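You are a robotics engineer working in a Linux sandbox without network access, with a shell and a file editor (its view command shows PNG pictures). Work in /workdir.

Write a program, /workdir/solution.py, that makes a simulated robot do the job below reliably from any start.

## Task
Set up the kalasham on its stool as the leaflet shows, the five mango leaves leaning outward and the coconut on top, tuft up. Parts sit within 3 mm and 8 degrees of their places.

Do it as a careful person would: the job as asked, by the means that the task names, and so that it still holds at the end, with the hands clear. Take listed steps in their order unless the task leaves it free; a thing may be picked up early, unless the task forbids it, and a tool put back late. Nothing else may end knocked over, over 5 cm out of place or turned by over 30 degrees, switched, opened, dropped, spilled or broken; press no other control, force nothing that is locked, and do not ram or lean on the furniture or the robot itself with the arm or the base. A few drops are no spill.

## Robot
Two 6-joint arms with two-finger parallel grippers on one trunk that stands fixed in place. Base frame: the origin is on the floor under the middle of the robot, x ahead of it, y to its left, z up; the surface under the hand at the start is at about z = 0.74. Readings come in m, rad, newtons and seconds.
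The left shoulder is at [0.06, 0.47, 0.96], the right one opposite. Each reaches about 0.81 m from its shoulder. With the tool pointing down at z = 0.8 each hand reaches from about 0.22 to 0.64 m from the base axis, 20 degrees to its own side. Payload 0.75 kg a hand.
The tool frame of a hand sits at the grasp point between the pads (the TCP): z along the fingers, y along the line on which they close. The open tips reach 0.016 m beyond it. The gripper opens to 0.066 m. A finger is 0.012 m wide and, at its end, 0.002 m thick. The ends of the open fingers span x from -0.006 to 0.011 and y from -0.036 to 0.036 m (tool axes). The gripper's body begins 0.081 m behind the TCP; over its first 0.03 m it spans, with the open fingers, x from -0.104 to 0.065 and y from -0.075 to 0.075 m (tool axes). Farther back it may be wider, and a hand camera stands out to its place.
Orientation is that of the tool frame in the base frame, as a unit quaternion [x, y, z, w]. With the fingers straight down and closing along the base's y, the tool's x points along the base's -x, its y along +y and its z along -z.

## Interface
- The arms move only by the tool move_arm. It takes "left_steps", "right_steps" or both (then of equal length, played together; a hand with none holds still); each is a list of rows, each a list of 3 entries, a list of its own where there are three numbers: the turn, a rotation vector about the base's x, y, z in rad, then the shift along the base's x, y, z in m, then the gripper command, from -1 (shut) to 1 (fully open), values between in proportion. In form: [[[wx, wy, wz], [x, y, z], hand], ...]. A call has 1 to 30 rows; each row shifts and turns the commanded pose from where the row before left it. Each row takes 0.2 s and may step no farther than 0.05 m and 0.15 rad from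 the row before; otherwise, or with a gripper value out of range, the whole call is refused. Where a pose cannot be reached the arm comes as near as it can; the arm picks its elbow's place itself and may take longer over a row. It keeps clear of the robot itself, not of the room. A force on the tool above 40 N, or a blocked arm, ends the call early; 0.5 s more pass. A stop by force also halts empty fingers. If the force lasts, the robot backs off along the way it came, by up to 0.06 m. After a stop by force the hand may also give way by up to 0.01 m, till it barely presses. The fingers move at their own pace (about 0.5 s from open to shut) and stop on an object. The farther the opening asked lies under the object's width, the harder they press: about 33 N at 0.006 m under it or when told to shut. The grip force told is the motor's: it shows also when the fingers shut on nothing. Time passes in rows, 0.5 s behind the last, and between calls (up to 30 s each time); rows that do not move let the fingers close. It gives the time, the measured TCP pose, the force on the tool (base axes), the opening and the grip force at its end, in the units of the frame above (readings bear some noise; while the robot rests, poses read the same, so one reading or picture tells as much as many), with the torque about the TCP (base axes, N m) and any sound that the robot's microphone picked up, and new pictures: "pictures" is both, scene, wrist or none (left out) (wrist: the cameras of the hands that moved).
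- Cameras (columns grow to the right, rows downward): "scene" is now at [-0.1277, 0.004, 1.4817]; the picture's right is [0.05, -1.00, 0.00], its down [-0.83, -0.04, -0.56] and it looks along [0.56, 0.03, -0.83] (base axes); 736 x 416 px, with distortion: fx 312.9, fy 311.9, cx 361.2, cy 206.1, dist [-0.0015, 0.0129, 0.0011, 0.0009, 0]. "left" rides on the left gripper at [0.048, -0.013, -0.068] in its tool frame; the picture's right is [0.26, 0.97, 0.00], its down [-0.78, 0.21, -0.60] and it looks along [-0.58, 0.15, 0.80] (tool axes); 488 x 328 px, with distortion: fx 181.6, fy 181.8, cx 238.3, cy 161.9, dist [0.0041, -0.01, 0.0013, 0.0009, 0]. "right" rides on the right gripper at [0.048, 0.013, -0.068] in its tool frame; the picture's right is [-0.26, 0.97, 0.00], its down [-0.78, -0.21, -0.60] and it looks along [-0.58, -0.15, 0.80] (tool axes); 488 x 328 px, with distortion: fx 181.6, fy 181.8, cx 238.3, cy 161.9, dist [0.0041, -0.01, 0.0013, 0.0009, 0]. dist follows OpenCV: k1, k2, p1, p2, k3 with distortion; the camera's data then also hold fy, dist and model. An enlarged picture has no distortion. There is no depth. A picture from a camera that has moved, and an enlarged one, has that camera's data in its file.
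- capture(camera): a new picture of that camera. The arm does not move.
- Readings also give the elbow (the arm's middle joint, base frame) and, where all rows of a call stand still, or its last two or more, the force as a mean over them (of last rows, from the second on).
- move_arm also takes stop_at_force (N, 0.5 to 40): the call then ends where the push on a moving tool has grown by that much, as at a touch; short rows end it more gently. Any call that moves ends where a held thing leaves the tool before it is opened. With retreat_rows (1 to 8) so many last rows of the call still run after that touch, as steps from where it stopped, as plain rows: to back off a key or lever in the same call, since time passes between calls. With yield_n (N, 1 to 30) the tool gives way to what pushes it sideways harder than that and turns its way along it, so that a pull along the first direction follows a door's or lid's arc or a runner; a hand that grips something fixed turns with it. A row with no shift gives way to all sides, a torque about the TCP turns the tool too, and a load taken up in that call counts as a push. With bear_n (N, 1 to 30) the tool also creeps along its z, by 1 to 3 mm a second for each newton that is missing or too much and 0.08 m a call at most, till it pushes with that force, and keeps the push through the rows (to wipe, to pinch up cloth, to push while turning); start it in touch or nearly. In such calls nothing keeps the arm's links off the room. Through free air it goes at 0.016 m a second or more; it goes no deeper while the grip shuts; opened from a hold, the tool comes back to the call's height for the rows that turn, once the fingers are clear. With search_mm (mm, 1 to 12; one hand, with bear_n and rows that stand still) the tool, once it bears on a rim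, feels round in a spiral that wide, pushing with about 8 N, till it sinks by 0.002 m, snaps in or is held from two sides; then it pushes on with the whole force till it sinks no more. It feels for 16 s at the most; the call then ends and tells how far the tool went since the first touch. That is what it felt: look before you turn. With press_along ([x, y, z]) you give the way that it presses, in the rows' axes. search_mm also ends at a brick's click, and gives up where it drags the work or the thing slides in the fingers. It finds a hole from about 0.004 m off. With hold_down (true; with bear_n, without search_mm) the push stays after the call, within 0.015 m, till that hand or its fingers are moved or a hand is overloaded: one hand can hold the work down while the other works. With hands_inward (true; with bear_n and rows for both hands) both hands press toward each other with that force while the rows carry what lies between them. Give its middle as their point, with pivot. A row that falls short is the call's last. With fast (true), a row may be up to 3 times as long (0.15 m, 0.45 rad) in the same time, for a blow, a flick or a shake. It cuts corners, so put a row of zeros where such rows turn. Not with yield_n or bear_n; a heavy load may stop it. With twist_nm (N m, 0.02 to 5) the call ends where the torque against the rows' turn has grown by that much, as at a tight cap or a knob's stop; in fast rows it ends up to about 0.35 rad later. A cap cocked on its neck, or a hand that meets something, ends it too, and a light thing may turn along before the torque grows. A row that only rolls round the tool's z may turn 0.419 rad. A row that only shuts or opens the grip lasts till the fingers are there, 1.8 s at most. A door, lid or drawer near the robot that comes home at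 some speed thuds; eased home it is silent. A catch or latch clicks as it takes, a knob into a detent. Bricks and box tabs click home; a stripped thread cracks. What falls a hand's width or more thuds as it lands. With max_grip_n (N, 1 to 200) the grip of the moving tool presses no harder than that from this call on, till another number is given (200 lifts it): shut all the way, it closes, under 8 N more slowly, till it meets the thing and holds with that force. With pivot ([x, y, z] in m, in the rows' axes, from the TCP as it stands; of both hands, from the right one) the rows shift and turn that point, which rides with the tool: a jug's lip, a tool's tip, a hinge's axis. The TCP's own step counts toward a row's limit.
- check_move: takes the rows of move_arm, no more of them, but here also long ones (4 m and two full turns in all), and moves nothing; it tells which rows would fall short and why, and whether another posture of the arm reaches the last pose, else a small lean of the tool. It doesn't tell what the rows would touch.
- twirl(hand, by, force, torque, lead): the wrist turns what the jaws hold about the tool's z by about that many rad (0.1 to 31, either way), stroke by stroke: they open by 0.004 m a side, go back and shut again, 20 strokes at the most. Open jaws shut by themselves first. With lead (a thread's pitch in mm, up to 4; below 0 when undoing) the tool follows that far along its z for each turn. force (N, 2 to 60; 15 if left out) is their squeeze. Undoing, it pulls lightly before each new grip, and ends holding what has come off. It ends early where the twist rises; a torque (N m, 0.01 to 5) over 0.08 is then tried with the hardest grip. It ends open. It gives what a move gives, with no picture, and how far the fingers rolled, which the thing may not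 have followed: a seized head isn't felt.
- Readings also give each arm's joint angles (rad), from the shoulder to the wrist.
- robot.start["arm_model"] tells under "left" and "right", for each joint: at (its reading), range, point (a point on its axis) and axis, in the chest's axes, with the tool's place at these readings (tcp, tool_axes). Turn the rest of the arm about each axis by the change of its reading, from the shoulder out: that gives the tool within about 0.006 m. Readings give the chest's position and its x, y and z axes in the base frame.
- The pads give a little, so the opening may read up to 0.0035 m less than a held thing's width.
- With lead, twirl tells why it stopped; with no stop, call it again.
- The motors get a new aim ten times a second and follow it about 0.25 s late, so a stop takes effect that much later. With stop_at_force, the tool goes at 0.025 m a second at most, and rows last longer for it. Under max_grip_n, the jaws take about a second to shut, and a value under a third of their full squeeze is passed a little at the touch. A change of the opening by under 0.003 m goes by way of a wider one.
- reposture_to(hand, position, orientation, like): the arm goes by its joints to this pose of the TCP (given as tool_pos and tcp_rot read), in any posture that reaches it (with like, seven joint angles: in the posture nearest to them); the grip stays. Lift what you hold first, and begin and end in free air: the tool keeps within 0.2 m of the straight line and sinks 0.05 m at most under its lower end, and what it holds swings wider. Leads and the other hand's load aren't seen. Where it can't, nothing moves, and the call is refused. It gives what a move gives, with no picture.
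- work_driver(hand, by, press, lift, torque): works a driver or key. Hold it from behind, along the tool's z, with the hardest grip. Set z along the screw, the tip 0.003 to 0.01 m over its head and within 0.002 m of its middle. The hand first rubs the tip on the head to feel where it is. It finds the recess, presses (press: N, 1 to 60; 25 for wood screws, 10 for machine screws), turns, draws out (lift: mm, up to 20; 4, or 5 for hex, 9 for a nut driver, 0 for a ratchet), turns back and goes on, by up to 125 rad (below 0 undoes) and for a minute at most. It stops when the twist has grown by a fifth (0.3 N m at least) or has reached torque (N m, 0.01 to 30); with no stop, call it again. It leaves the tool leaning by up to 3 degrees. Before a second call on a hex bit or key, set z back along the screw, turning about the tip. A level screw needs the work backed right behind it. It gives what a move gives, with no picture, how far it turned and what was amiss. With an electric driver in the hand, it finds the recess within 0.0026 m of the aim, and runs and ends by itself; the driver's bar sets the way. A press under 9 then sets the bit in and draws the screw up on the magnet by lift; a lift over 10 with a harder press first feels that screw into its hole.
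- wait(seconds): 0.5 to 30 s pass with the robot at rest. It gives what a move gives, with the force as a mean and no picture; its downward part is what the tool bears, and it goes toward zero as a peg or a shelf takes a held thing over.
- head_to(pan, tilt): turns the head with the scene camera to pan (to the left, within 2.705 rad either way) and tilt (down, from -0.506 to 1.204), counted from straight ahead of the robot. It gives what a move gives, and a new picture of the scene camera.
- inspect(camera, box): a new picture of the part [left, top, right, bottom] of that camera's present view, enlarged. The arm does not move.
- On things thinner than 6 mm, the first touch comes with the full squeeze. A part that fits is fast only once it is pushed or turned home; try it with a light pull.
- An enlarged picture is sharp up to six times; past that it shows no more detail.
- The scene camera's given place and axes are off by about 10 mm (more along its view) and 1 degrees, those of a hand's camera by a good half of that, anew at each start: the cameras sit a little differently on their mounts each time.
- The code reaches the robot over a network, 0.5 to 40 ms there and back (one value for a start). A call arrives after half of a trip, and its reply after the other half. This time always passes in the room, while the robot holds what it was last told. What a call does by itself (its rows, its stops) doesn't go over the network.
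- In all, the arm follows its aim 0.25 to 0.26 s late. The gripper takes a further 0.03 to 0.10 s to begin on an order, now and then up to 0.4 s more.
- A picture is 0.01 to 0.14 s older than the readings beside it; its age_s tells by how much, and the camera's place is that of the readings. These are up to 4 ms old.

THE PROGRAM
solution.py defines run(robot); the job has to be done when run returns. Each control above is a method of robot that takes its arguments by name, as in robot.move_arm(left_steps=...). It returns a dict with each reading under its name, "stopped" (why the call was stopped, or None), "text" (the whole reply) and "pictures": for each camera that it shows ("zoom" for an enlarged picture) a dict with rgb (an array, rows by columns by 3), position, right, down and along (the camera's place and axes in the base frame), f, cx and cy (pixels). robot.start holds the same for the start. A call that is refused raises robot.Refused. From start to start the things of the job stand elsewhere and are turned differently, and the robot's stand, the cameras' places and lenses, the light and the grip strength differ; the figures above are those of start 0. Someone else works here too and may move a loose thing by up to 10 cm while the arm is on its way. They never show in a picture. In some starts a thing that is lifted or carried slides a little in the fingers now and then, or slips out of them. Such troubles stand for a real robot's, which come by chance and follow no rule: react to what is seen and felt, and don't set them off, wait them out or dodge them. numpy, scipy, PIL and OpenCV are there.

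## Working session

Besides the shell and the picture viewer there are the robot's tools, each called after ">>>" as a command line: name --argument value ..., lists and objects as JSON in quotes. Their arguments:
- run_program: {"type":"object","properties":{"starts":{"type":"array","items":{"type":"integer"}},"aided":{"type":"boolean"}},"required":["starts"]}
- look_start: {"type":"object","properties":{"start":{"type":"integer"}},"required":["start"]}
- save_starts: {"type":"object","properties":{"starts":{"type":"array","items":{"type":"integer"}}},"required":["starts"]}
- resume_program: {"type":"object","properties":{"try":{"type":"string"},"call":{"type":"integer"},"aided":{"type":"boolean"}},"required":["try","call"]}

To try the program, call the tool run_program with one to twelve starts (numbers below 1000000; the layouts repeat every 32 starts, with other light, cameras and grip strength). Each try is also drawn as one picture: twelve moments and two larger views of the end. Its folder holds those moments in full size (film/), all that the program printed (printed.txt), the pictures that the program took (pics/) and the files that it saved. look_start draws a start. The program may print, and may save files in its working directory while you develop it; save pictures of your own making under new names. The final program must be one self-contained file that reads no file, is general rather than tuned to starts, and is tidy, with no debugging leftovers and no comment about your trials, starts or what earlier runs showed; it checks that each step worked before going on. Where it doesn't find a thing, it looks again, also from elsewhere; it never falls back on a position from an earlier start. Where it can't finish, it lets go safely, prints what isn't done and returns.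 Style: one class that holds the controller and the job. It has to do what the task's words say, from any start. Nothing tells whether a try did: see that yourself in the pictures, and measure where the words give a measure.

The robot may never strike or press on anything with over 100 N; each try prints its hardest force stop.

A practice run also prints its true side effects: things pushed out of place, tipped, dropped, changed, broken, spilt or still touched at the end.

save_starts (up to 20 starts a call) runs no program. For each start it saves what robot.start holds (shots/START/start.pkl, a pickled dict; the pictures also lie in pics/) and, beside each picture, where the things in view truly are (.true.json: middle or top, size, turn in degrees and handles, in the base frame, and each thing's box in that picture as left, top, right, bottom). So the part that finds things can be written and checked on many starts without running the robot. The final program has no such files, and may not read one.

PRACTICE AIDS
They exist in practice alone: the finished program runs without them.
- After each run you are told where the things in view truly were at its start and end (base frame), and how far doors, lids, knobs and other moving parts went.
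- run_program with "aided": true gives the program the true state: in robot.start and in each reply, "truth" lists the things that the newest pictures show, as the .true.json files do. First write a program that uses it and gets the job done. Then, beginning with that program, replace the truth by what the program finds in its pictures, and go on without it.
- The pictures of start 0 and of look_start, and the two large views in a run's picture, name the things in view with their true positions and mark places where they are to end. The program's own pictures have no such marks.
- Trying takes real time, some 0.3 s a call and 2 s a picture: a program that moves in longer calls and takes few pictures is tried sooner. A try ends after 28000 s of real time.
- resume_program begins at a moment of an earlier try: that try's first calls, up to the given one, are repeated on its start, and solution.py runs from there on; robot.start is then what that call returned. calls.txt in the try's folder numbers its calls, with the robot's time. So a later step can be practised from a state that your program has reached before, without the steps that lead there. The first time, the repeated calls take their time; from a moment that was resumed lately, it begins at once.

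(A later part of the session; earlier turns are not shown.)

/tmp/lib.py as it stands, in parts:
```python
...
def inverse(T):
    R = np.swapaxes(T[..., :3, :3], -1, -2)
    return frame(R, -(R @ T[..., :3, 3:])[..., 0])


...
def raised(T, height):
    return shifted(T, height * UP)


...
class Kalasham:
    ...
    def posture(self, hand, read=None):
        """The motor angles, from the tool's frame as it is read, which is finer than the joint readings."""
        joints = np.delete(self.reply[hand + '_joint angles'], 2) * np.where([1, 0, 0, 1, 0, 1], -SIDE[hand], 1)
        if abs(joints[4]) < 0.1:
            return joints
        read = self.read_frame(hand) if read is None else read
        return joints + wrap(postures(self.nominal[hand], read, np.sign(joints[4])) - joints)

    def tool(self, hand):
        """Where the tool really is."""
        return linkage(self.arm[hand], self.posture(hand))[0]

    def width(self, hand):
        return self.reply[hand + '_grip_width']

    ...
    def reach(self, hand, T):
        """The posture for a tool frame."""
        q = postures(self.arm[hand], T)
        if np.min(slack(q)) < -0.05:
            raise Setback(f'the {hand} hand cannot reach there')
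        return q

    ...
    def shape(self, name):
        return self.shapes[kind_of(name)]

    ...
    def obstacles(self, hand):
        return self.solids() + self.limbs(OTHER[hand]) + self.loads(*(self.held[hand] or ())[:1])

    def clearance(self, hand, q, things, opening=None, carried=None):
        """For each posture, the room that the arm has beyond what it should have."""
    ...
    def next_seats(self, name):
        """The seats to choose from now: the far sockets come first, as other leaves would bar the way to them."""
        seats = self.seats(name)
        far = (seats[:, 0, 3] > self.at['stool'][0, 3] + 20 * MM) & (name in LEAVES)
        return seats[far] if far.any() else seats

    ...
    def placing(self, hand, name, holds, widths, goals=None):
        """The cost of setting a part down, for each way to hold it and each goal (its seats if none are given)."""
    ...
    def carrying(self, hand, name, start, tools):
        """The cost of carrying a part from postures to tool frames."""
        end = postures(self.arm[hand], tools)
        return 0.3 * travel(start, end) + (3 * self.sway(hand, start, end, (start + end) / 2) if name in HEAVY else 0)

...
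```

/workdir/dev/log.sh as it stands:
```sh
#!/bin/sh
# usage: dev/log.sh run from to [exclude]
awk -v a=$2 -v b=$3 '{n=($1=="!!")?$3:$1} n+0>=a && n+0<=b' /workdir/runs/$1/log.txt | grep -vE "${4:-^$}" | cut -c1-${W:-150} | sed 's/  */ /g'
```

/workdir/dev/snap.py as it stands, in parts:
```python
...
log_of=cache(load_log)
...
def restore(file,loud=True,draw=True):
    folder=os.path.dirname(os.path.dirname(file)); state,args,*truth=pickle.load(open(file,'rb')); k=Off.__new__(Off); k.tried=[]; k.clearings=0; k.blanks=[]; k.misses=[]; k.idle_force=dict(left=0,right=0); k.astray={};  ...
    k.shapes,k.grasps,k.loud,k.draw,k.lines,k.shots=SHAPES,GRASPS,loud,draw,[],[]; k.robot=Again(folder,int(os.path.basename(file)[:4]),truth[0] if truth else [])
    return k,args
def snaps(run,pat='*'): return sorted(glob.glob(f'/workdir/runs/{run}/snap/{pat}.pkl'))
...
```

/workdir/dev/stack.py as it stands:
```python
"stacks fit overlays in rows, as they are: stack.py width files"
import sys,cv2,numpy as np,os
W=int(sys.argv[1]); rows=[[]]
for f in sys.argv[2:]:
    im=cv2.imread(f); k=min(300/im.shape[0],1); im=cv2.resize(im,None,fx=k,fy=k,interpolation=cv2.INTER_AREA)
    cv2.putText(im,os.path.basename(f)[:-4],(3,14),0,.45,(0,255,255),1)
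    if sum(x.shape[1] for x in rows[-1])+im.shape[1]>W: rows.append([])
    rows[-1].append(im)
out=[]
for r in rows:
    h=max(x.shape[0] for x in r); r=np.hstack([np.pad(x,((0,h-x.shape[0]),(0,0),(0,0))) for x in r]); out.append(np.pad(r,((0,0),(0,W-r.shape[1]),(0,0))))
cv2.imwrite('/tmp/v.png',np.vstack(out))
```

```bash
cd /workdir; dev/log.sh 033_start279 179 250 "fit stool" | cut -c1-330; echo; dev/log.sh 033_start262 232 284 "fit stool" | cut -c1-330; echo; dev/log.sh 033_start283 218 257 "fit stool" | cut -c1-200
```

```text
 179 308s HUNG? 60
 182 308s fit marigold 0.67 0.82/87 0.70/46 0.81/86 moved 20.9mm 27.1° err[0 0 0] tilt 27/27
 182 308s fit pot 0.71 0.84/166 0.89/79 0.81/158 moved 1.3mm 0.1° err[1 0 0] tilt 0/0
 182 308s misfit marigold [ 4.1 2.8 20. ] 27.1°
 182 308s NOT SEATED marigold [4.1 2.1]
 182 308s SETBACK Setback: the marigold does not sit well.
 182 308s review
 185 318s posts 1
 189 328s fit pot 0.79 0.86/166 0.86/168 moved 2.6mm 0.3° err[1 0 1] tilt 0/0
 189 328s misfit pot [ 1.9 -2.1 -0.4] 0.3°
 189 328s fit marigold 0.68 0.84/89 0.78/103 moved 20.2mm 27.1° err[ 0 0 -1] tilt 27/27
 189 328s fit pot 0.72 0.86/166 0.87/168 moved 0.1mm 0.0° err[1 0 1] tilt 0/0
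 189 328s misfit marigold [ 4.3 3. 19.6] 27.1°
 189 328s posts 1
 193 340s fit marigold 0.64 0.78/88 0.70/105 moved 20.4mm 27.1° err[0 0 0] tilt 27/27
 193 340s fit pot 0.74 0.85/167 0.93/149 moved 0.1mm 0.1° err[1 0 1] tilt 0/0
 193 340s misfit marigold [ 4.5 2.7 19.7] 27.1°
 193 340s posts 1
 197 350s fit marigold 0.65 0.83/88 0.69/101 moved 20.7mm 27.2° err[-1 0 0] tilt 27/27
 197 350s fit pot 0.73 0.85/166 0.92/130 moved 0.0mm 0.0° err[1 0 1] tilt 0/0
 197 350s misfit marigold [ 3.8 2.9 20.2] 27.2°
 197 350s reviewed ['ring', 'pot']
 197 350s misfit marigold [ 3.8 2.9 20.2] 27.2°
 197 350s CENTRE marigold
 197 350s misfit marigold [ 3.8 2.9 20.2] 27.2°
 197 350s misfit marigold [ 3.8 2.9 20.2] 27.2°
 197 350s approach right marigold w16 tip [-21. 36. -2.] cost 0.7
 200 357s fit marigold 0.72 0.81/95 0.84/84 moved 0.3mm 0.2° err[-1 -1 0] tilt 27/27
 200 357s misfit marigold [ 3.8 2.6 20. ] 27.1°
 200 357s misfit marigold [ 3.8 2.6 20. ] 27.1°
 202 362s settle x1 [-1.2 0.1 0.1]
 204 366s grip right miss [-0.1 1.3 1.1] -> [0.1 1.7 1.1] w 15.2 F 33.4 lean 36
!! call 208 stopped in row 3 (right hand): the force on the tool passed its limit at 40 N (the readings are from after the stop); the commanded pose i
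 208 379s SETBACK Setback: the right arm stopped: stopped in row 3 (right hand): the force on the tool passed its limit at 40 N (the readings are fro
 208 379s review
 210 385s posts 2
!! call 212 None ['heard: thud']
 220 416s fit ring 0.76 0.85/19 0.68/24 0.89/27 moved 1.1mm 0.7° err[0 0 0] tilt 1/0
 220 416s misfit ring [ 0.7 -0.8 0.2] 0.7°
 220 416s fit pot 0.78 0.87/166 0.80/126 0.82/108 moved 2.4mm 0.0° err[0 0 1] tilt 0/0
 220 416s misfit pot [ 2.1 -1.3 -0.3] 0.0°
 220 416s posts 1
 224 428s fit pot 0.77 0.86/165 0.76/118 moved 2.4mm 0.2° err[0 0 1] tilt 0/0
 224 428s misfit pot [ 2.2 -1.2 -0.1] 0.2°
 224 428s posts 1
 228 438s fit pot 0.84 0.85/166 0.91/176 moved 2.4mm 0.1° err[0 0 1] tilt 0/0
 228 438s misfit pot [ 2.1 -1.3 -0.2] 0.1°
 228 438s reviewed ['ring']
 228 438s approach left pot w3 tip [16. 22. 91.] cost 0.0
 231 442s fit pot 0.77 0.77/165 0.83/165 moved 1.0mm 0.3° err[0 1 1] tilt 0/0
 234 449s settle x2 [-0.5 -0.2 -0.2]
 236 452s grip left miss [ 0.2 0.2 -0.2] -> [-0.5 -2.7 3.1] w 2.6 F 33.9 lean 44
 239 455s load pot 0.81 0.84/113 0.86/215 tries 1 shift [1. 1.1 0.7] turn [-4. -0. 4.] w 1.8 err[0 1 1] tilt 6/6
 239 455s no route left 14
 239 455s no route left 28
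 239 455s no route left 229
 239 455s SETBACK Setback: no clear way for the left arm.
 239 455s no route left 14
 239 455s no route left 28
!! call 241 stopped in row 26 (left hand): the force on the tool passed its limit at 40 N (the readings are from after the stop); the commanded pose i
 241 469s SETBACK Setback: the left arm stopped: stopped in row 26 (left hand): the force on the tool passed its limit at 40 N (the readings are from
 244 472s load pot 0.82 0.83/141 0.87/227 tries 2 shift [6.9 0.7 3.8] turn [-6. 30. 6.] w 1.3 err[2 1 1] tilt 23/23
 244 472s review
 245 472s posts 1
 249 480s fit ring 0.71 0.75/135 0.74/138 moved 1.2mm 0.0° err[-1 0 0] tilt 0/0
 249 480s misfit ring [ 0.3 1.2 -0.1] 0.0°
 249 480s reviewed ['ring']
 249 480s no route left 14
 249 480s no route left 28
 249 480s no route left 229
 249 480s SETBACK Setback: no clear way for the left arm.

 232 384s HUNG? -30
 235 384s fit marigold 0.64 0.79/66 0.76/66 0.71/105 moved 18.7mm 24.4° err[ 0 0 -1] tilt 24/25
 235 384s fit pot 0.65 0.81/151 0.82/131 0.78/179 moved 1.6mm 0.1° err[1 0 0] tilt 0/0
 235 384s misfit marigold [-0.9 -2.8 18.7] 24.4°
 235 384s NOT SEATED marigold [-1.7 -2.9]
 235 384s SETBACK Setback: the marigold does not sit well.
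 235 384s review
 238 396s posts 1
 242 405s fit pot 0.72 0.82/191 0.76/199 moved 2.0mm 0.4° err[0 0 1] tilt 0/0
 242 405s misfit pot [ 0.6 -1.9 -0.2] 0.4°
 242 405s fit marigold 0.66 0.79/104 0.74/98 moved 18.8mm 24.0° err[0 0 0] tilt 24/25
 242 405s fit pot 0.65 0.81/194 0.77/195 moved 0.2mm 0.0° err[0 0 1] tilt 0/0
 242 405s misfit marigold [-0.5 -2.8 18.8] 24.0°
 242 405s posts 1
 246 417s fit marigold 0.67 0.79/103 0.74/102 moved 18.5mm 23.9° err[ 0 0 -1] tilt 24/25
 246 417s fit pot 0.72 0.82/194 0.92/166 moved 0.2mm 0.1° err[0 0 1] tilt 0/0
 246 417s misfit marigold [-0.2 -3. 18.4] 23.9°
 246 417s posts 1
 250 429s fit marigold 0.64 0.78/103 0.67/109 moved 18.6mm 23.7° err[ 0 0 -1] tilt 24/25
 250 429s fit pot 0.70 0.82/195 0.88/180 moved 0.2mm 0.1° err[0 0 0] tilt 0/0
 250 429s misfit marigold [-0.2 -3. 18.5] 23.7°
 250 429s reviewed ['ring', 'pot']
 250 429s misfit marigold [-0.2 -3. 18.5] 23.7°
 250 429s CENTRE marigold
 250 429s misfit marigold [-0.2 -3. 18.5] 23.7°
 250 429s misfit marigold [-0.2 -3. 18.5] 23.7°
 250 429s approach left marigold w16 tip [29. 29. -2.] cost 0.7
 253 435s fit marigold 0.72 0.83/68 0.78/105 moved 1.3mm 1.1° err[0 0 0] tilt 25/25
 253 435s misfit marigold [-0.8 -2.9 19.6] 24.7°
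 253 435s misfit marigold [-0.8 -2.9 19.6] 24.7°
 258 446s settle x4 [-0.6 -0.5 -0.8]
 260 450s grip left miss [-1.4 0.4 -1. ] -> [-1.1 -0.7 -0.3] w 14.9 F 32.7 lean 36
!! call 264 stopped in row 3 (left hand): the force on the tool passed its limit at 40 N (the readings are from after the stop); the commanded pose is
 264 463s SETBACK Setback: the left arm stopped: stopped in row 3 (left hand): the force on the tool passed its limit at 40 N (the readings are from 
 264 463s review
 266 468s posts 2
 272 483s fit ring 0.70 0.73/13 0.72/29 0.85/28 moved 0.6mm 1.3° err[0 0 0] tilt 1/0
 272 483s misfit ring [-0.2 -0.5 0.1] 1.3°
 272 483s fit pot 0.76 0.86/197 0.78/81 0.78/155 moved 1.4mm 0.6° err[0 0 1] tilt 1/0
 272 483s misfit pot [-0.5 -1.2 -0.5] 0.6°
 272 483s reviewed ['ring', 'pot']
 272 483s misfit marigold [ 0.2 -2.8 19.5] 24.7°
 272 483s CENTRE marigold
 272 483s misfit marigold [ 0.2 -2.8 19.5] 24.7°
 272 483s misfit marigold [ 0.2 -2.8 19.5] 24.7°
 272 483s approach left marigold w16 tip [29. 29. -2.] cost 0.7
!! call 273 None ['heard: thud']
 275 488s fit marigold 0.08 0.42/81 0.43/85 moved 10.0mm 8.5° err[ -11 -695 130] tilt 25/180
 275 488s SETBACK Setback: the marigold is not where it was.
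 275 488s review
 277 491s posts 2
 283 506s fit pot 0.73 0.85/196 0.75/99 0.69/154 moved 1.3mm 0.4° err[0 0 1] tilt 0/0
 283 506s misfit pot [-0.6 -1.3 -0.2] 0.4°
 283 506s reviewed ['ring', 'pot']
 283 506s misfit marigold [ 0.4 -2.8 19.2] 24.7°
 283 506s CENTRE marigold
 283 506s misfit marigold [ 0.4 -2.8 19.2] 24.7°
 283 506s misfit marigold [ 0.4 -2.8 19.2] 24.7°
 283 506s approach left marigold w16 tip [29. 29. -2.] cost 0.7

 218 371s HUNG? 30
 221 371s fit marigold 0.65 0.74/88 0.73/62 0.86/77 moved 2.5mm 3.5° err[0 0 0] tilt 4/3
 221 371s fit pot 0.71 0.87/209 0.95/98 0.79/202 moved 0.6mm 0.1° err[ 1 -1 0] tilt 0/0
 221 371s misfit marigold [-2.9 0.6 -0. ] 3.5°
 221 371s NOT SEATED marigold [-4.3 -0.4]
 221 371s SETBACK Setback: the marigold does not sit well.
 221 371s review
 224 381s posts 1
 228 390s fit pot 0.75 0.86/209 0.78/205 moved 1.7mm 0.2° err[ 0 -1 1] tilt 0/0
 228 390s misfit pot [-1.3 -1.3 -0.5] 0.2°
 228 390s fit marigold 0.63 0.73/88 0.78/56 moved 2.4mm 3.3° err[0 0 0] tilt 3/3
 228 390s fit pot 0.68 0.86/209 0.78/204 moved 0.1mm 0.0° err[ 0 -1 1] tilt 0/0
 228 390s misfit marigold [-2.4 0.4 -0.5] 3.3°
 228 390s posts 1
 232 399s fit marigold 0.63 0.73/88 0.78/82 moved 2.7mm 2.8° err[-1 0 0] tilt 3/3
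 232 399s fit pot 0.69 0.85/209 0.86/200 moved 0.1mm 0.0° err[ 0 -1 1] tilt 0/0
 232 399s misfit marigold [-2.8 0.4 0.2] 2.8°
 232 399s posts 1
 236 408s fit marigold 0.62 0.74/88 0.75/77 moved 2.4mm 3.7° err[0 0 0] tilt 4/3
 236 408s fit pot 0.73 0.86/209 0.93/157 moved 0.1mm 0.0° err[ 0 -1 1] tilt 0/0
 236 408s misfit marigold [-2.4 0.3 0. ] 3.7°
 236 408s reviewed ['ring', 'pot']
 236 408s misfit marigold [-2.4 0.3 0. ] 3.7°
 236 408s CENTRE marigold
 236 408s misfit marigold [-2.4 0.3 0. ] 3.7°
 236 408s misfit marigold [-2.4 0.3 0. ] 3.7°
 236 408s approach left marigold w16 tip [41. 0. -2.] cost 0.7
 239 412s fit marigold 0.71 0.84/74 0.73/87 moved 0.9mm 0.5° err[ 0 -1 -1] tilt 4/3
 239 412s misfit marigold [-2.5 0. -0.8] 3.7°
 239 412s misfit marigold [-2.5 0. -0.8] 3.7°
 242 419s settle x2 [ 0.1 0.2 -0. ]
 244 422s grip left miss [-0. -0.4 0.6] -> [ 0.7 -1.2 1.9] w 15.0 F 33.2 lean 61
 247 428s grip left miss [ 0.4 0.2 -0. ] -> [ 0.4 0.3 -0.6] w 32.2 F 0.0 lean 60
 248 430s review
 250 433s posts 1
 254 443s fit pot 0.71 0.85/212 0.69/210 moved 1.8mm 0.2° err[ 0 -1 1] tilt 0/0
 254 443s misfit pot [-1.4 -1.4 -0.4] 0.2°
 254 443s fit marigold 0.65 0.76/88 0.81/71 moved 0.8mm 0.2° err[0 0 0] tilt 0/0
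 254 443s fit pot 0.65 0.85/211 0.73/208 moved 0.1mm 0.0° err[ 0 -1 1] tilt 0/0
 254 443s misfit marigold [ 0.2 0.4 -0.7] 0.2°
 254 443s reviewed ['ring', 'pot', 'marigold']
 257 448s see collar left ['collar 0.77 err[-2 -2 3] tilt 1/0']
 257 448s approach left collar w9 tip [12. 43. 25.] cost 0.2
```

```bash
cd /workdir; grep -E "approach|SEATED|SETB|!!|put|pass|END|PUSH|BARRED|HUNG|CENTRE|cpu" runs/033_start266/log.txt | cut -c1-150 | awk '{k=$3 $4 $5 $6 $7 $8} k!=p{print} {p=k}' | head -70; sed -n '/^def make_pot/,/^def make_collar/p' src/c_solids.py
```

```text
  56  120s approach left ring w8 tip [-22.  24.   2.] cost 0.7
 101  178s SEATED ring [-0.1 -0.5]
 106  192s approach left pot w3 tip [-26.  -7.  90.] cost 0.0
 144  239s SEATED pot [-0.9 -0.6]
 149  252s approach left marigold w16 tip [-37. -20.  -5.] cost 0.2
 177  302s HUNG? -30
 180  302s SEATED marigold [ 0.1 -2.3]
 185  319s approach right collar w9 tip [44.  2. 25.] cost 0.2
 237  381s SEATED collar [ 0.6 -1.3]
 243  400s approach right leaf5 w2 tip [ 9.  6. 39.] cost 0.5
 270  443s SEATED leaf5 
 275  457s approach right leaf4 w34 tip [21.  0. 49.] cost 1.2
 310  510s SEATED leaf4 
 315  526s approach right leaf1 w2 tip [19. -5. 51.] cost 1.8
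 397  681s SEATED leaf1 
 402  696s approach right leaf2 w2 tip [10.  4. 41.] cost 1.8
 444  768s SEATED leaf2 
 449  782s approach right leaf3 w8 tip [ 3.  0. 17.] cost 1.9
 459  799s pass right
 461  807s approach left leaf3 w2 tip [37. -0. 70.] cost 0.6
 487  852s SETBACK Setback: the leaf and the collar cannot be made out together.
 547  982s SEATED leaf3 
 620 1198s approach left coconut w28 tip [ 12.  -0. 114.] cost 0.0
 630 1214s put down left
 641 1241s approach left coconut w28 tip [  0.   8. 111.] cost 0.0
 674 1292s NOT SEATED coconut [0.  1.3]
 674 1292s SETBACK Setback: the coconut does not sit well.
 699 1389s approach right coconut w28 tip [-12.  -3. 117.] cost 0.0
 709 1414s put down right
 728 1441s SETBACK Setback: the leaf is not where it was.
!! call 879 None ['heard: thud']
 890 1722s approach left leaf1 w2 tip [ 9.  0. 39.] cost 3.5
 911 1760s SETBACK Setback: the leaf and the collar cannot be made out together.
 928 1804s put down left
 948 1841s approach left collar w9 tip [-35. -28.  25.] cost 0.2
!! call 963 stopped in row 22 (left hand): the held thing left the tool; the commanded pose is now the measured one ['heard: thud, thud, thud, thud']
 963 1884s SETBACK Setback: the left arm stopped: stopped in row 22 (left hand): the held thing left the tool; the commanded pose is now the measured 
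!! call 964 None ['heard: thud']
 981 1904s approach left collar w9 tip [ 15. -42.  25.] cost 0.2
1047 1994s SEATED collar [-1.2 -0.9]
1052 2005s approach left leaf5 w2 tip [ 9.  5. 39.] cost 0.9
1087 2060s SEATED leaf5 
1092 2074s approach left leaf1 w33 tip [31.  0. 61.] cost 1.2
1103 2091s pass left
1104 2098s approach right leaf1 w2 tip [ 9. -5. 39.] cost 0.9
1116 2118s pass right
1117 2124s approach left leaf1 w2 tip [37. -2. 70.] cost 0.6
1130 2146s pass left
1131 2149s approach right leaf1 w2 tip [ 8.  6. 37.] cost 0.1
1173 2211s SEATED leaf1 
1178 2226s approach left leaf2 w8 tip [-4.  0. 11.] cost 1.5
1192 2250s pass left
1193 2257s approach right leaf2 w2 tip [ 7.  5. 36.] cost 0.1
1297 2466s SEATED leaf2 
1347 2564s approach left leaf3 w2 tip [27. -4. 60.] cost 0.4
1350 2569s SETBACK Setback: the leaf is not where it was.
1362 2605s approach left leaf3 w2 tip [27. -4. 60.] cost 0.4
1371 2624s SETBACK Setback: the fingers shut to 0 mm instead of 2.
1387 2669s PUSH left leaf3 [0.642 0.048 0.749] [ 0.013 -0.046] lean 37 z 0.755
1396 2693s approach left leaf3 w2 tip [16. -4. 49.] cost 2.1
1410 2717s pass left
1412 2725s approach right leaf3 w2 tip [37. -0. 70.] cost 0.6
1457 2806s SEATED leaf3 
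1523 2922s SETBACK Setback: the leaf is not to be found.
1678 3210s END Not in place: leaf4, coconut.
1678 3210s cpu 282.753191388
def make_pot(foot=(26.0, 4.0), belly=(32.2, 39.8, 47.7, 49.9, 45.8, 36.9, 30.1), neck=(27.5, 27.5), lip=34.2,
             mouth=(31.05, 24.5, 91.7), top=99.0):
    side = smooth(np.column_stack([belly + neck, (5, 14, 28, 43, 58, 69, 75, 81, 89)]))
    outline = np.vstack([[(0, 0), (foot[0], 0), foot], side, [(lip, top), (mouth[0], top), mouth[1:], (mouth[1], 78),
                                                               (44, 50), (40, 22), (24, 5), (0, 5)]])
    return lathe(outline * MM, np.array([(lip, top), (mouth[0], top), mouth[1:]]) * MM, [side * MM])


def make_marigold(radius=43.8, tube=8.0):
    """The origin is in its middle."""
    a = np.linspace(-np.pi, np.pi, 61)
    shape = lathe(np.column_stack([radius + tube * np.cos(a), tube * np.sin(a)]) * MM, [], [])

    def edges(eye):
        P, T, kind = circle(radius * MM, 0, 60)
        out = unit(np.cross(T, P - eye)) * tube * MM
        return joined([(P + out, T, kind), (P - out, T, kind)])

    return dict(shape, edges=edges, rough=0.9 * MM)


def make_coconut(body=(12.4, 24.4, 35.1, 40.9, 40.8, 35.3, 27.6, 17.6), tuft=(14.6, 14.2, 14.1, 14.9), top=(9.5, 136.0),
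                 band=(14.9, 103.4)):
    side = smooth(np.column_stack([body + tuft, (0, 8, 21, 38, 53, 68, 81, 93, 103, 113, 123, 130)]), 60)
    outline = np.vstack([[(0, 0)], side, [top, (0, top[1])]])
    return dict(lathe(outline * MM, np.array([band]) * MM, [side * MM]), rough=0.35 * MM)


def make_block(half, middle=(0, 0, 0), pitch=6 * MM):
    half, middle = np.array(half) * MM, np.array(middle) * MM
    lines = []
    for axis in range(3):
        for signs in ([1, 1], [1, -1], [-1, 1], [-1, -1]):
            ends = [middle + half * np.insert(signs, axis, end) for end in (-1, 1)]
            lines.append(stroke(ends, int(min(2 * half[axis] / pitch, 60)) + 1))
    lines = joined(lines)
    return solid(lambda P: box_distance(P, middle, half), lambda eye: lines, box_skin(middle, half, pitch))


def make_stool(side=144.0, slab=19.5, recess=35.6, depth=6.0):
    """The origin is in the middle of its top."""
    top = make_block((side / 2, side / 2, slab / 2), (0, 0, -slab / 2))
    whole = make_block((side / 2, side / 2, 15), (0, 0, -15))
    lines = joined([top['edges'](None), circle(recess * MM, 0), circle(recess * MM, -depth * MM)])

    def distance(P):
        hollow = np.minimum(recess * MM - length(P[..., :2]), P[..., 2] + depth * MM)
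        return np.maximum(whole['distance'](P), hollow)

    return solid(distance, lambda eye: lines, whole['skin'])


# The gripper's parts in the tool's frame, in mm. A finger's y counts from its pad.
FINGER = np.array([(x, y, z) for xs, ys, z in (((-3, 9), (0, 2), 16), ((-29, 35), (2, 25), -52), ((-30, 33), (2, 27), -81))
                   for x in xs for y in ys]) * MM
FINGER_FACES = np.unique(ConvexHull(FINGER).equations.round(6), axis=0)
HOUSING = np.array([((0, 0, -94), (24, 76, 13)), ((48, 0, -78), (17, 23, 13)), ((-65, 0, -124), (39, 24, 24)),
                    ((0, 0, -163), (34, 32, 58))]) * MM


def finger_distance(P, opening):
    P = np.stack([P[..., 0], np.abs(P[..., 1]) - opening / 2, P[..., 2]], -1)
    return (P @ FINGER_FACES[:, :3].T + FINGER_FACES[:, 3]).max(-1)


@cache
def finger_skin():
    """Points on a finger, close together at its tip."""
    rows = []
    for z in 16 * MM - 97 * MM * np.linspace(0, 1, 17) ** 1.7:
        corners = np.column_stack([np.interp(-z, -FINGER[::4, 2], FINGER[k::4, axis]) for k in (0, 1, 3, 2, 0)
                                   for axis in range(3)]).reshape(5, 3)
        rows += [np.linspace(a, b, int(length(b - a) / (5 * MM - z / 10)) + 1, endpoint=False)
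                 for a, b in zip(corners, corners[1:])]
    return np.vstack(rows)


def make_fingers(opening):
    skin = finger_skin() + EY * opening / 2
    return dict(solid(lambda P: finger_distance(P, opening), None, np.vstack([skin, skin * [1, -1, 1]])), halo=2 * MM)


@cache
def make_housing():
    return dict(solid(lambda P: np.min([box_distance(P, *box) for box in HOUSING], 0), None,
                      np.vstack([box_skin(*box, 15 * MM) for box in HOUSING])), halo=5 * MM)


@cache
def gripper_probes(size=16):
    """Bunches of points on the shut gripper, how each bunch moves as it opens, and the room each point should have."""
    def bunches(P):
        if len(P) <= size:
            return [np.resize(P, (size, 3))]
        P = P[np.argsort(P[:, np.ptp(P, axis=0).argmax()], kind='stable')]
        return bunches(P[:len(P) // 2]) + bunches(P[len(P) // 2:])

    finger = np.array(bunches(finger_skin()))
    housing = np.vstack([bunches(box_skin(*box, 18 * MM)) for box in HOUSING])
    margin = np.interp(-finger[..., 2], [-16 * MM, 0, 70 * MM], [0, 0.7 * MM, 6 * MM])
    return (np.vstack([finger, finger * [1, -1, 1], housing]),
            np.repeat([EY / 2, -EY / 2, 0 * EY], [len(finger), len(finger), len(housing)], 0),
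            np.vstack([margin, margin, np.full(housing.shape[:2], 9 * MM)]))


def gripper_room(T, opening, things, cap=14 * MM):
    """For each tool frame, the room that the gripper has beyond what it should have, up to cap."""
    P, moves, margin = gripper_probes()
    apart = np.multiply.outer(np.broadcast_to(opening, len(T)), moves)
    middles = P.mean(1)
    extent = (length(P - middles[:, None]) + margin).max(1)
    at_middles = room(carry(T, middles + apart), things, cap + extent.max())
    free = np.minimum(at_middles.min(1) - margin.mean(1)[at_middles.argmin(1)], cap)
    i, j = np.nonzero((at_middles - extent < free[:, None]) & (free[:, None] > -6 * MM))
    closer = room(carry(T[i], P[j] + apart[i, j][:, None]), things, cap + margin.max()) - margin[j]
    np.minimum.at(free, i, closer.min(1))
    return free


def make_limb(a, b, radius=36 * MM):
    def distance(P):
        share = np.clip((P - a) @ (b - a) / length(b - a) ** 2, 0, 1)
        return length(P - a - share[..., None] * (b - a)) - radius

    corners = box_skin(0, np.full(3, radius), 1)
    return dict(solid(distance, None, np.vstack([a + corners, b + corners])), halo=5 * MM)


def make_shapes():
    return dict(
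        ring=make_ring(), pot=make_pot(), marigold=make_marigold(), collar=make_collar(), leaf=make_leaf(),
        coconut=make_coconut(), stool=make_stool(),
        table=make_block((500, 620, 50), (275, 0, -59), 0.5), wall=make_block((1000, 50, 900), (0, -652, 0), 0.5),
        board=make_block((160, 390, 4.5), (0, 0, -4.5), 12 * MM), rack=make_block((15, 122, 8.5), (20, -260, 8.5)),
        stand=make_ring(34.0, 26.0, 9.0), leaflet=dict(make_block((3, 210, 149), (3, 0, 149), 12 * MM), page=True),
        trunk=make_block((150, 600, 440), (0, 0, 440), 0.5))


def room(P, things, cap=30 * MM):
    """Distance from each point to the nearest of the things (solid, frame); farther than cap counts as cap."""
    flat = P.reshape(-1, 3)
    columns, out = np.ascontiguousarray(flat.T), np.full(len(flat), cap)
    least, most = columns.min(1, initial=9), columns.max(1, initial=-9)
    for shape, T in things:
        corners = carry(T, shape['corners'])
        low, high = corners.min(0) - cap, corners.max(0) + cap
        if (low > most).any() or (high < least).any():
            continue
        near = np.flatnonzero(((columns > low[:, None]) & (columns < high[:, None])).all(0))
        if len(near):
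            out[near] = np.minimum(out[near], shape['distance']((flat.take(near, 0) - T[:3, 3]) @ T[:3, :3]))
    return out.reshape(P.shape[:-1])


def lowered(shape, T, way, things, start=25 * MM):
    """The frame moved along a downward way, from a little above, until the solid rests on one of the things."""
    P = carry(T, shape['skin'])
    P = P[P[:, 2] < P[:, 2].min() + 25 * MM]
    way = way / max(-way[2], 0.3)
    steps = np.arange(-start, 2 * start, 3 * MM)
    gaps = room(P[::len(P) // 200 + 1] + steps[:, None, None] * way, things, 6 * MM).min(1)
    free = np.flatnonzero((gaps[:-1] > 0) & (gaps[1:] <= 0))
    if not len(free):
        return T
    i = free[np.abs(steps[free]).argmin()]
    return shifted(T, (steps[i] + 3 * MM * gaps[i] / (gaps[i] - gaps[i + 1])) * way)
```

```bash
cd /workdir; dev/log.sh 033_start266 461 562 "fit stool|settle" | cut -c1-150 | awk '!/fit collar/ || $5<0.55'; echo ...; dev/log.sh 033_start266 655 735 "fit stool|settle" | cut -c1-150| awk '!/fit collar/ || $5<0.55'
```

```text
 461 807s approach left leaf3 w2 tip [37. -0. 70.] cost 0.6
 464 813s fit leaf3 0.81 0.82/64 0.92/50 moved 1.7mm 3.4° err[ 0 1 -1] tilt 58/59
 469 824s grip left miss [ 0.5 -0.2 -0. ] -> [ 1.4 0.5 -0.2] w 1.6 F 33.3 lean 54
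 470 826s grip right miss [2.1 0.6 1.5] -> [2.6 1.1 0.5] w 19.3 F 0.0 lean 80
 474 831s load leaf3 0.81 0.92/54 0.96/16 tries 1 shift [-0.1 0.3 -1.2] turn [-2. -0. -0.] w 1.7 err[0 0 1] tilt 57/57
 475 836s posts 1
 475 836s place left leaf3
 480 843s fit leaf3 0.61 0.00/0 0.82/53 0.76/46 moved 0.9mm 1.7° err[-1 1 1] tilt 2/1
 487 852s fit leaf3 0.45 0.00/0 0.45/53 0.66/54 moved 1.3mm 0.7° err[-3 1 5] tilt 1/4
 487 852s SETBACK Setback: the leaf and the collar cannot be made out together.
 491 863s load leaf3 0.51 0.71/50 0.00/0 tries 13 shift [-4.2 -0.4 -0.6] turn [ 4. 11. -13.] w 0.5 err[-4 -4 6] tilt 4/5
 491 863s review
 492 863s posts 2
 498 880s fit pot 0.57 0.83/71 0.86/43 0.79/30 moved 2.7mm 0.0° err[ 0 0 -1] tilt 0/0
 498 880s misfit pot [ 1. -1.5 -2.2] 0.0°
 498 880s fit marigold 0.61 0.75/50 0.46/17 0.56/12 moved 1.2mm 2.6° err[-1 0 -1] tilt 3/2
 498 880s fit pot 0.50 0.83/70 0.84/41 0.78/31 moved 0.1mm 0.0° err[ 0 0 -1] tilt 0/0
 498 880s misfit marigold [ 0.2 -1.2 0.3] 2.6°
 498 880s fit pot 0.41 0.81/70 0.41/40 0.77/31 moved 0.2mm 0.0° err[ 0 0 -1] tilt 0/0
 498 880s fit leaf5 0.61 0.78/92 0.75/53 0.54/33 moved 2.1mm 3.4° err[-3 0 1] tilt 3/4
 498 880s misfit leaf5 [-1.5 -0.9 1.4] 3.4°
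 498 880s fit leaf4 0.72 0.85/90 0.85/31 0.65/60 moved 3.2mm 2.8° err[-2 0 2] tilt 2/4
 498 880s misfit leaf4 [0.7 1. 0.9] 3.4°
 498 880s fit leaf1 0.72 0.82/56 0.79/48 0.78/60 moved 2.4mm 2.4° err[-1 1 0] tilt 3/4
 498 880s misfit leaf1 [ 0.2 -0.3 0.3] 2.4°
 498 880s fit leaf2 0.61 0.74/51 0.63/68 0.73/30 moved 3.4mm 3.7° err[-1 0 1] tilt 4/4
 498 880s misfit leaf2 [0. 0.5 2. ] 3.8°
 498 880s reviewed ['ring', 'pot', 'marigold', 'collar', 'leaf5', 'leaf4', 'leaf1', 'leaf2']
 499 890s posts 2
 499 890s place left leaf3
 507 907s fit leaf3 0.60 0.00/0 0.70/51 0.53/43 0.73/58 moved 5.6mm 2.8° err[-1 2 4] tilt 2/2
 517 928s fit leaf3 0.63 0.00/0 0.67/51 0.74/58 0.68/41 moved 0.8mm 1.0° err[-2 1 3] tilt 1/1
 524 940s fit leaf3 0.67 0.00/0 0.81/51 0.56/40 0.82/58 moved 1.1mm 0.3° err[-1 2 3] tilt 1/1
 531 952s fit leaf3 0.67 0.00/0 0.79/50 0.75/59 0.74/39 moved 0.7mm 0.3° err[-1 1 3] tilt 1/1
 538 966s fit leaf3 0.62 0.00/0 0.74/35 0.52/46 0.82/43 moved 1.4mm 1.8° err[-1 1 1] tilt 2/2
 538 966s misfit leaf3 [-0.6 0.7 2.5] 2.2°
 540 969s grip left miss [-2.3 -2.6 5.2] -> [-2.4 -2.7 0.8] w 10.5 F 0.0 lean 52
 547 982s fit leaf3 0.60 0.00/0 0.47/35 0.69/40 0.78/66 moved 2.9mm 2.7° err[ 1 0 -2] tilt 3/4
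 547 982s misfit leaf3 [-0.5 1.3 -1.7] 2.8°
 547 982s SEATED leaf3 
 547 982s review
 550 991s posts 2
 556 1007s fit pot 0.53 0.82/69 0.62/52 0.69/24 moved 3.6mm 0.0° err[ 1 0 -1] tilt 0/0
 556 1007s misfit pot [ 1.6 -1.8 -2.8] 0.0°
 556 1007s fit marigold 0.66 0.74/52 0.69/35 0.57/12 moved 0.9mm 2.6° err[ 0 0 -2] tilt 3/2
 556 1007s fit pot 0.49 0.82/69 0.72/51 0.68/24 moved 0.1mm 0.0° err[ 1 0 -1] tilt 0/0
 556 1007s misfit marigold [ 0. -0.9 0.1] 2.6°
 556 1007s fit pot 0.45 0.82/69 0.60/53 0.68/24 moved 0.0mm 0.0° err[ 1 0 -1] tilt 0/0
 556 1007s fit leaf5 0.62 0.75/90 0.71/31 0.59/42 moved 2.4mm 2.8° err[-2 1 0] tilt 3/4
 556 1007s misfit leaf5 [0.7 0.8 0.3] 2.8°
 556 1007s fit leaf4 0.65 0.84/88 0.64/36 0.62/83 moved 2.6mm 1.3° err[-3 -1 0] tilt 1/4
 556 1007s misfit leaf4 [ 1. 1. -0.6] 2.3°
 556 1007s fit leaf1 0.74 0.89/56 0.67/34 0.80/66 moved 2.2mm 2.3° err[-1 1 0] tilt 3/4
 556 1007s misfit leaf1 [ 0. -0.3 1. ] 2.4°
 556 1007s fit leaf2 0.62 0.80/53 0.55/78 0.88/42 moved 3.6mm 2.5° err[0 0 0] tilt 2/4
 556 1007s misfit leaf2 [ 0.4 1.4 -0.2] 2.6°
 556 1007s fit leaf3 0.57 0.55/58 0.53/39 0.76/56 moved 3.3mm 1.6° err[-1 -1 1] tilt 1/4
 556 1007s misfit leaf3 [-3.3 -1.5 0.7] 2.0°
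 556 1007s reviewed ['ring', 'pot', 'marigold', 'collar', 'leaf5', 'leaf4', 'leaf1', 'leaf2', 'leaf3']
 559 1018s see coconut left ['coconut 0.83 err[ 3 -1 2] tilt 103/108']
...
 655 1264s load coconut 0.73 0.77/85 0.76/63 tries 1 shift [ 0.3 -0. -0.5] turn [-0. 0. 0.] w 28.0 err[-1 0 1] tilt 0/2
 655 1264s posts 1
 655 1264s place left coconut
 659 1273s fit coconut 0.64 0.72/60 0.76/55 moved 1.2mm 1.9° err[-1 0 2] tilt 3/3
 667 1286s fit coconut 0.63 0.76/60 0.73/101 moved 1.1mm 0.7° err[0 0 1] tilt 2/1
 670 1288s fit coconut 0.66 0.80/51 0.75/89 moved 0.4mm 0.4° err[0 0 0] tilt 1/0
 670 1288s misfit coconut [ 0.2 -0.4 0.9] 1.1°
 671 1290s grip left miss [-0.2 0.2 2.7] -> [-0.2 -0. 2.8] w 38.1 F 0.0 lean 44
 674 1292s fit coconut 0.62 0.70/87 0.73/95 moved 2.7mm 4.1° err[-1 1 1] tilt 4/1
 674 1292s misfit coconut [-0.3 -2.2 1.2] 4.1°
 674 1292s NOT SEATED coconut [0. 1.3]
 674 1292s SETBACK Setback: the coconut does not sit well.
 674 1292s review
 677 1301s posts 2
 684 1321s fit pot 0.50 0.78/71 0.68/30 0.71/36 moved 1.5mm 0.1° err[-2 0 2] tilt 0/0
 684 1321s misfit pot [-1. -1.3 -0.3] 0.1°
 684 1321s fit marigold 0.63 0.76/50 0.66/13 0.47/15 moved 1.9mm 1.1° err[-2 0 1] tilt 1/2
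 684 1321s fit pot 0.44 0.77/72 0.58/21 0.73/34 moved 0.1mm 0.0° err[-2 0 2] tilt 0/0
 684 1321s misfit marigold [ 1.1 -1.5 0. ] 1.1°
 684 1321s fit collar 0.54 0.64/171 0.58/92 0.45/99 moved 2.1mm 1.7° err[-2 0 4] tilt 2/0
 684 1321s fit pot 0.46 0.78/72 0.60/20 0.77/35 moved 0.2mm 0.0° err[-2 0 2] tilt 0/0
 684 1321s fit leaf5 0.11 0.24/50 0.30/33 0.24/46 moved 6.3mm 7.7° err[ 4 22 6] tilt 2/4
 684 1321s fit collar 0.52 0.64/170 0.56/93 0.42/99 moved 0.1mm 0.0° err[-2 0 4] tilt 2/0
 684 1321s fit leaf4 0.11 0.29/64 0.30/21 0.22/37 moved 6.3mm 3.3° err[-23 13 4] tilt 2/4
 684 1321s fit collar 0.52 0.64/169 0.56/92 0.42/100 moved 0.1mm 0.0° err[-2 0 4] tilt 2/0
 684 1321s fit leaf1 0.15 0.29/61 0.64/23 0.28/33 moved 6.3mm 2.3° err[18 0 4] tilt 2/4
 684 1321s fit collar 0.48 0.64/174 0.41/100 0.38/84 moved 0.1mm 0.0° err[-2 0 4] tilt 2/0
 684 1321s fit leaf2 0.16 0.68/59 0.20/57 0.20/5 moved 3.7mm 8.3° err[-22 -13 2] tilt 2/4
 684 1321s fit collar 0.50 0.62/168 0.42/85 0.47/85 moved 0.1mm 0.0° err[-2 0 4] tilt 2/0
 684 1321s fit leaf3 0.12 0.61/41 0.26/58 0.10/54 moved 2.3mm 3.4° err[ 3 -21 2] tilt 2/4
 684 1321s fit collar 0.49 0.63/174 0.35/80 0.45/80 moved 0.0mm 0.0° err[-2 0 4] tilt 2/0
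 684 1321s fit coconut 0.73 0.85/150 0.78/141 0.70/135 moved 1.3mm 0.9° err[-1 0 3] tilt 1/1
 684 1321s fit collar 0.51 0.64/177 0.45/78 0.36/82 moved 0.2mm 0.0° err[-2 0 4] tilt 2/0
 684 1321s misfit coconut [ 0.6 -0.4 -0.7] 0.9°
 684 1321s posts 2
 692 1361s fit leaf5 0.19 0.28/41 0.51/32 0.00/0 moved 10.6mm 7.0° err[ 4 22 6] tilt 2/4
 692 1361s fit leaf4 0.16 0.13/42 0.38/50 0.58/21 moved 1.5mm 9.1° err[-23 14 4] tilt 1/4
 692 1361s fit leaf1 0.19 0.41/74 0.44/11 0.72/16 moved 6.2mm 9.3° err[19 1 3] tilt 1/4
 692 1361s fit leaf2 0.28 0.52/47 0.35/41 0.53/51 moved 2.6mm 3.7° err[-21 -13 1] tilt 1/4
 692 1361s fit leaf3 0.18 0.43/47 0.43/26 0.27/44 moved 5.7mm 2.1° err[ 4 -21 1] tilt 1/4
 692 1361s posts 2
 699 1389s fit leaf5 0.11 0.30/42 0.34/41 0.00/0 moved 6.5mm 7.0° err[ 4 22 4] tilt 1/4
 699 1389s fit collar 0.49 0.62/178 0.43/176 0.48/185 moved 0.2mm 0.0° err[-1 0 3] tilt 1/0
 699 1389s fit leaf4 0.14 0.10/62 0.11/17 0.57/63 moved 2.9mm 4.3° err[-22 14 3] tilt 1/4
 699 1389s fit collar 0.49 0.61/179 0.42/177 0.48/184 moved 0.2mm 0.0° err[-1 0 2] tilt 1/0
 699 1389s fit leaf1 0.12 0.34/66 0.26/45 0.00/20 moved 3.1mm 1.0° err[19 0 3] tilt 1/4
 699 1389s fit collar 0.50 0.61/177 0.43/177 0.49/182 moved 0.1mm 0.0° err[-1 0 2] tilt 1/0
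 699 1389s fit leaf2 0.14 0.56/44 0.03/37 0.40/43 moved 2.1mm 2.2° err[-21 -13 1] tilt 1/4
 699 1389s fit collar 0.50 0.61/179 0.44/178 0.49/179 moved 0.1mm 0.0° err[-1 0 2] tilt 1/0
 699 1389s fit leaf3 0.38 0.55/41 0.57/50 0.43/42 moved 1.2mm 4.5° err[ 5 -21 1] tilt 1/4
 699 1389s fit collar 0.50 0.62/178 0.44/179 0.49/183 moved 0.1mm 0.0° err[-1 0 2] tilt 1/0
 699 1389s reviewed ['ring', 'pot', 'marigold', 'collar', 'coconut']
 699 1389s approach right coconut w28 tip [-12. -3. 117.] cost 0.0
 702 1404s fit coconut 0.61 0.66/147 0.63/159 moved 1.8mm 1.2° err[ 0 -1 3] tilt 1/1
 706 1411s grip right miss [ 4.5 -4.4 4.3] -> [ 4.8 -3.9 4.9] w 28.6 F 33.3 lean 89
 709 1414s load coconut 0.70 0.68/39 0.75/118 tries 1 shift [-4.1 -0.5 5.2] turn [0. 1. 4.] w 28.6 err[-1 0 3] tilt 5/4
 709 1414s put down right
 714 1428s grip right miss [ 0.6 -0.2 2.6] -> [1.9 0.1 3.3] w 38.9 F 0.0 lean 89
 725 1435s see leaf scene ['leaf1 0.22 err[ 39 20 -181] tilt 52/4']
 728 1441s see leaf left []
 728 1441s SETBACK Setback: the leaf is not where it was.
 728 1441s review
 730 1445s posts 1
 734 1457s fit pot 0.65 0.75/71 0.77/67 moved 2.1mm 0.0° err[-1 -1 2] tilt 0/0
 734 1457s misfit pot [ 0.5 -2.1 0.3] 0.0°
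 734 1457s fit marigold 0.61 0.74/50 0.68/67 moved 2.3mm 0.3° err[0 0 0] tilt 0/1
 734 1457s fit pot 0.57 0.74/71 0.73/67 moved 0.1mm 0.0° err[-1 -1 2] tilt 0/0
 734 1457s misfit marigold [ 1.2 -0.6 -1.9] 0.3°
 734 1457s fit pot 0.56 0.74/71 0.67/66 moved 0.1mm 0.0° err[-1 -1 2] tilt 0/0
 734 1457s reviewed ['ring', 'pot', 'marigold', 'collar']
```

```bash
cd /workdir; export OMP_NUM_THREADS=1 OPENBLAS_NUM_THREADS=1; cat > /tmp/e1.py <<'E'
import sys; sys.path.insert(0,'/workdir/dev')
from snap import *
L=log_of('/workdir/runs/033_start279')
for n in list(range(204,213))+list(range(236,243)):
    name,kw,r=L[n]; h='left' if 'left_steps' in kw else 'right'
    if name=='move_arm': print(n,h,len(kw[h+'_steps']),np.array(r[h+'_tool_pos']).round(3),r[h+'_contact_force'],np.array(r[h+'_joint angles']).round(2),'w %.1f'%(r[h+'_grip_width']*1000))
k,a=restore(snaps('033_start279','0239_advance')[0],False)
h='left'; name,G=k.held[h]; print(k.wanted[h],k.posture('right'),k.tool(h))
q=k.posture(h); print('start clearance',{n:round(float(k.clearance(h,q[None],[(k.shape(n),X)],carried=k.held[h])[0])*1000,1) for n,X in k.at.items()})
seats=k.next_seats(name); cost,=k.placing(h,name,inverse(G)[None],np.array([k.width(h)])); print(cost.round(1)); cost=cost+k.carrying(h,name,k.wanted[h],seats@inverse(G)); seat=seats[cost.argmin()]
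goal=k.reach(h,raised(seat,.043)@inverse(G)); print(goal, k.clearance(h,goal[None],k.obstacles(h),carried=k.held[h]))
print(k.clearance(h,np.linspace(q,goal,9),k.obstacles(h),carried=k.held[h])*1000)
print(L[241][2]['text'][:400])
E
python3 /tmp/e1.py; sed -n '/^def best_turn/,/^def /p' src/*.py; python3 dev/stack.py 1200 runs/033_start279/fits/0239_load.jpg runs/033_start279/fits/0244_load.jpg
```

```text
204 right 5 [ 0.428 -0.052  0.91 ] [-1.2, -0.6, 2.6] [ 1.03  0.55  0.    1.41 -0.68  0.94 -0.47] w 15.2
205 right 30 [ 0.423 -0.052  0.901] [-1.9, 4.0, 6.2] [ 1.11  0.54  0.    1.64 -1.24  0.83  0.19] w 15.1
206 right 21 [ 0.422 -0.055  0.898] [-0.4, -3.8, 18.4] [ 1.11  0.52  0.    1.79 -1.63  0.77  0.62] w 15.2
207 right 3 [ 0.422 -0.055  0.898] [-2.2, -5.8, 30.2] [ 1.11  0.52  0.    1.79 -1.63  0.77  0.62] w 15.2
208 right 3 [ 0.423 -0.055  0.898] [-0.3, -0.8, 1.8] [ 1.11  0.52  0.    1.79 -1.63  0.77  0.62] w 15.1
209 right 25 [ 0.361 -0.441  1.147] [-1.1, 0.9, -3.9] [ 0.1  -0.31  0.    1.62  0.    1.59 -0.02] w 15.1
212 right 30 [ 0.398 -0.172  0.844] [1.3, -0.2, 1.1] [0.62 0.4  0.   2.39 2.81 0.78 1.06] w 66.0
236 left 5 [ 0.491 -0.026  0.892] [-9.2, 8.1, 1.6] [ 0.73  0.8   0.    1.06  0.67  0.76 -0.11] w 2.6
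237 left 11 [ 0.486 -0.026  0.94 ] [1.1, -0.3, -6.9] [0.73 0.76 0.   0.97 0.57 0.89 0.02] w 1.8
240 left 30 [0.376 0.21  1.504] [-1.4, -1.8, -0.2] [ 0.27  0.26  0.    0.19  1.04  1.34 -0.5 ] w 1.7
241 left 27 [0.501 0.202 0.952] [3.4, -2.0, 3.4] [ 0.32  1.17  0.    0.18  0.8   2.2  -0.83] w 1.3
242 left 11 [0.453 0.22  1.019] [14.4, -4.8, -0.9] [ 0.3   0.66  0.    0.93  0.72  1.98 -0.96] w 1.3
[-0.725  0.743  0.97  -0.58   0.886 -0.019] [ 0.094 -0.312  1.604  0.003  1.597 -0.008] [[-0.874  0.469  0.126  0.49 ]
 [ 0.274  0.69  -0.67  -0.029]
 [-0.401 -0.551 -0.732  0.943]
 [ 0.     0.     0.     1.   ]]
start clearance {'trunk': 14.0, 'board': 14.0, 'table': 14.0, 'wall': 14.0, 'rack': 14.0, 'stand': 14.0, 'leaflet': 14.0, 'stool': 14.0, 'coconut': 14.0, 'collar': 14.0, 'leaf1': 14.0, 'leaf2': 14.0, 'leaf3': 14.0, 'ring': 14.0, 'marigold': -11.5}
[inf inf inf inf inf inf inf inf inf inf 0.2 0.4 inf inf inf inf inf inf inf inf inf inf inf inf]
[-0.657  0.941  0.691 -0.763  1.154  0.189] [-0.011]
[-11.504 -11.242 -10.551 -10.458 -10.458 -10.458 -10.574 -11.    -11.132]
clock: 468.7
left_tool_pos: [0.5008, 0.2025, 0.9521]
left_tcp_rot: [0.624, 0.672, -0.389, -0.091]
left_contact_force: [3.4, -2.0, 3.4]
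left_mean force: [32.63, -13.5, 21.62]
left_torque: [-0.13, -0.23, 0.06]
left_grip_width: 0.0013
left_finger_force: 33.1
left_joint angles: [0.319, 1.171, 0.0, 0.176, 0.796, 2.199, -0.827]
left_elbow: [0.3453, 0.3753, 1.0215]
right_tool_pos: [0.3615, -0.4412, 1.153
def best_turn(shape, T, turns, views):
    """The best fit among turns of a solid about its axis."""
    spread = doubt(0.7 * MM, DEG) + np.outer(*[np.r_[0, 0, 0, T[:3, 2]]] * 2) * 3 * DEG
    return max((fit([(shape, T @ frame(spin(2, a * DEG)), spread)], views, False)[0][0] for a in turns),
               key=lambda result: result['match'])


def distinct(shape, candidates, count):
```

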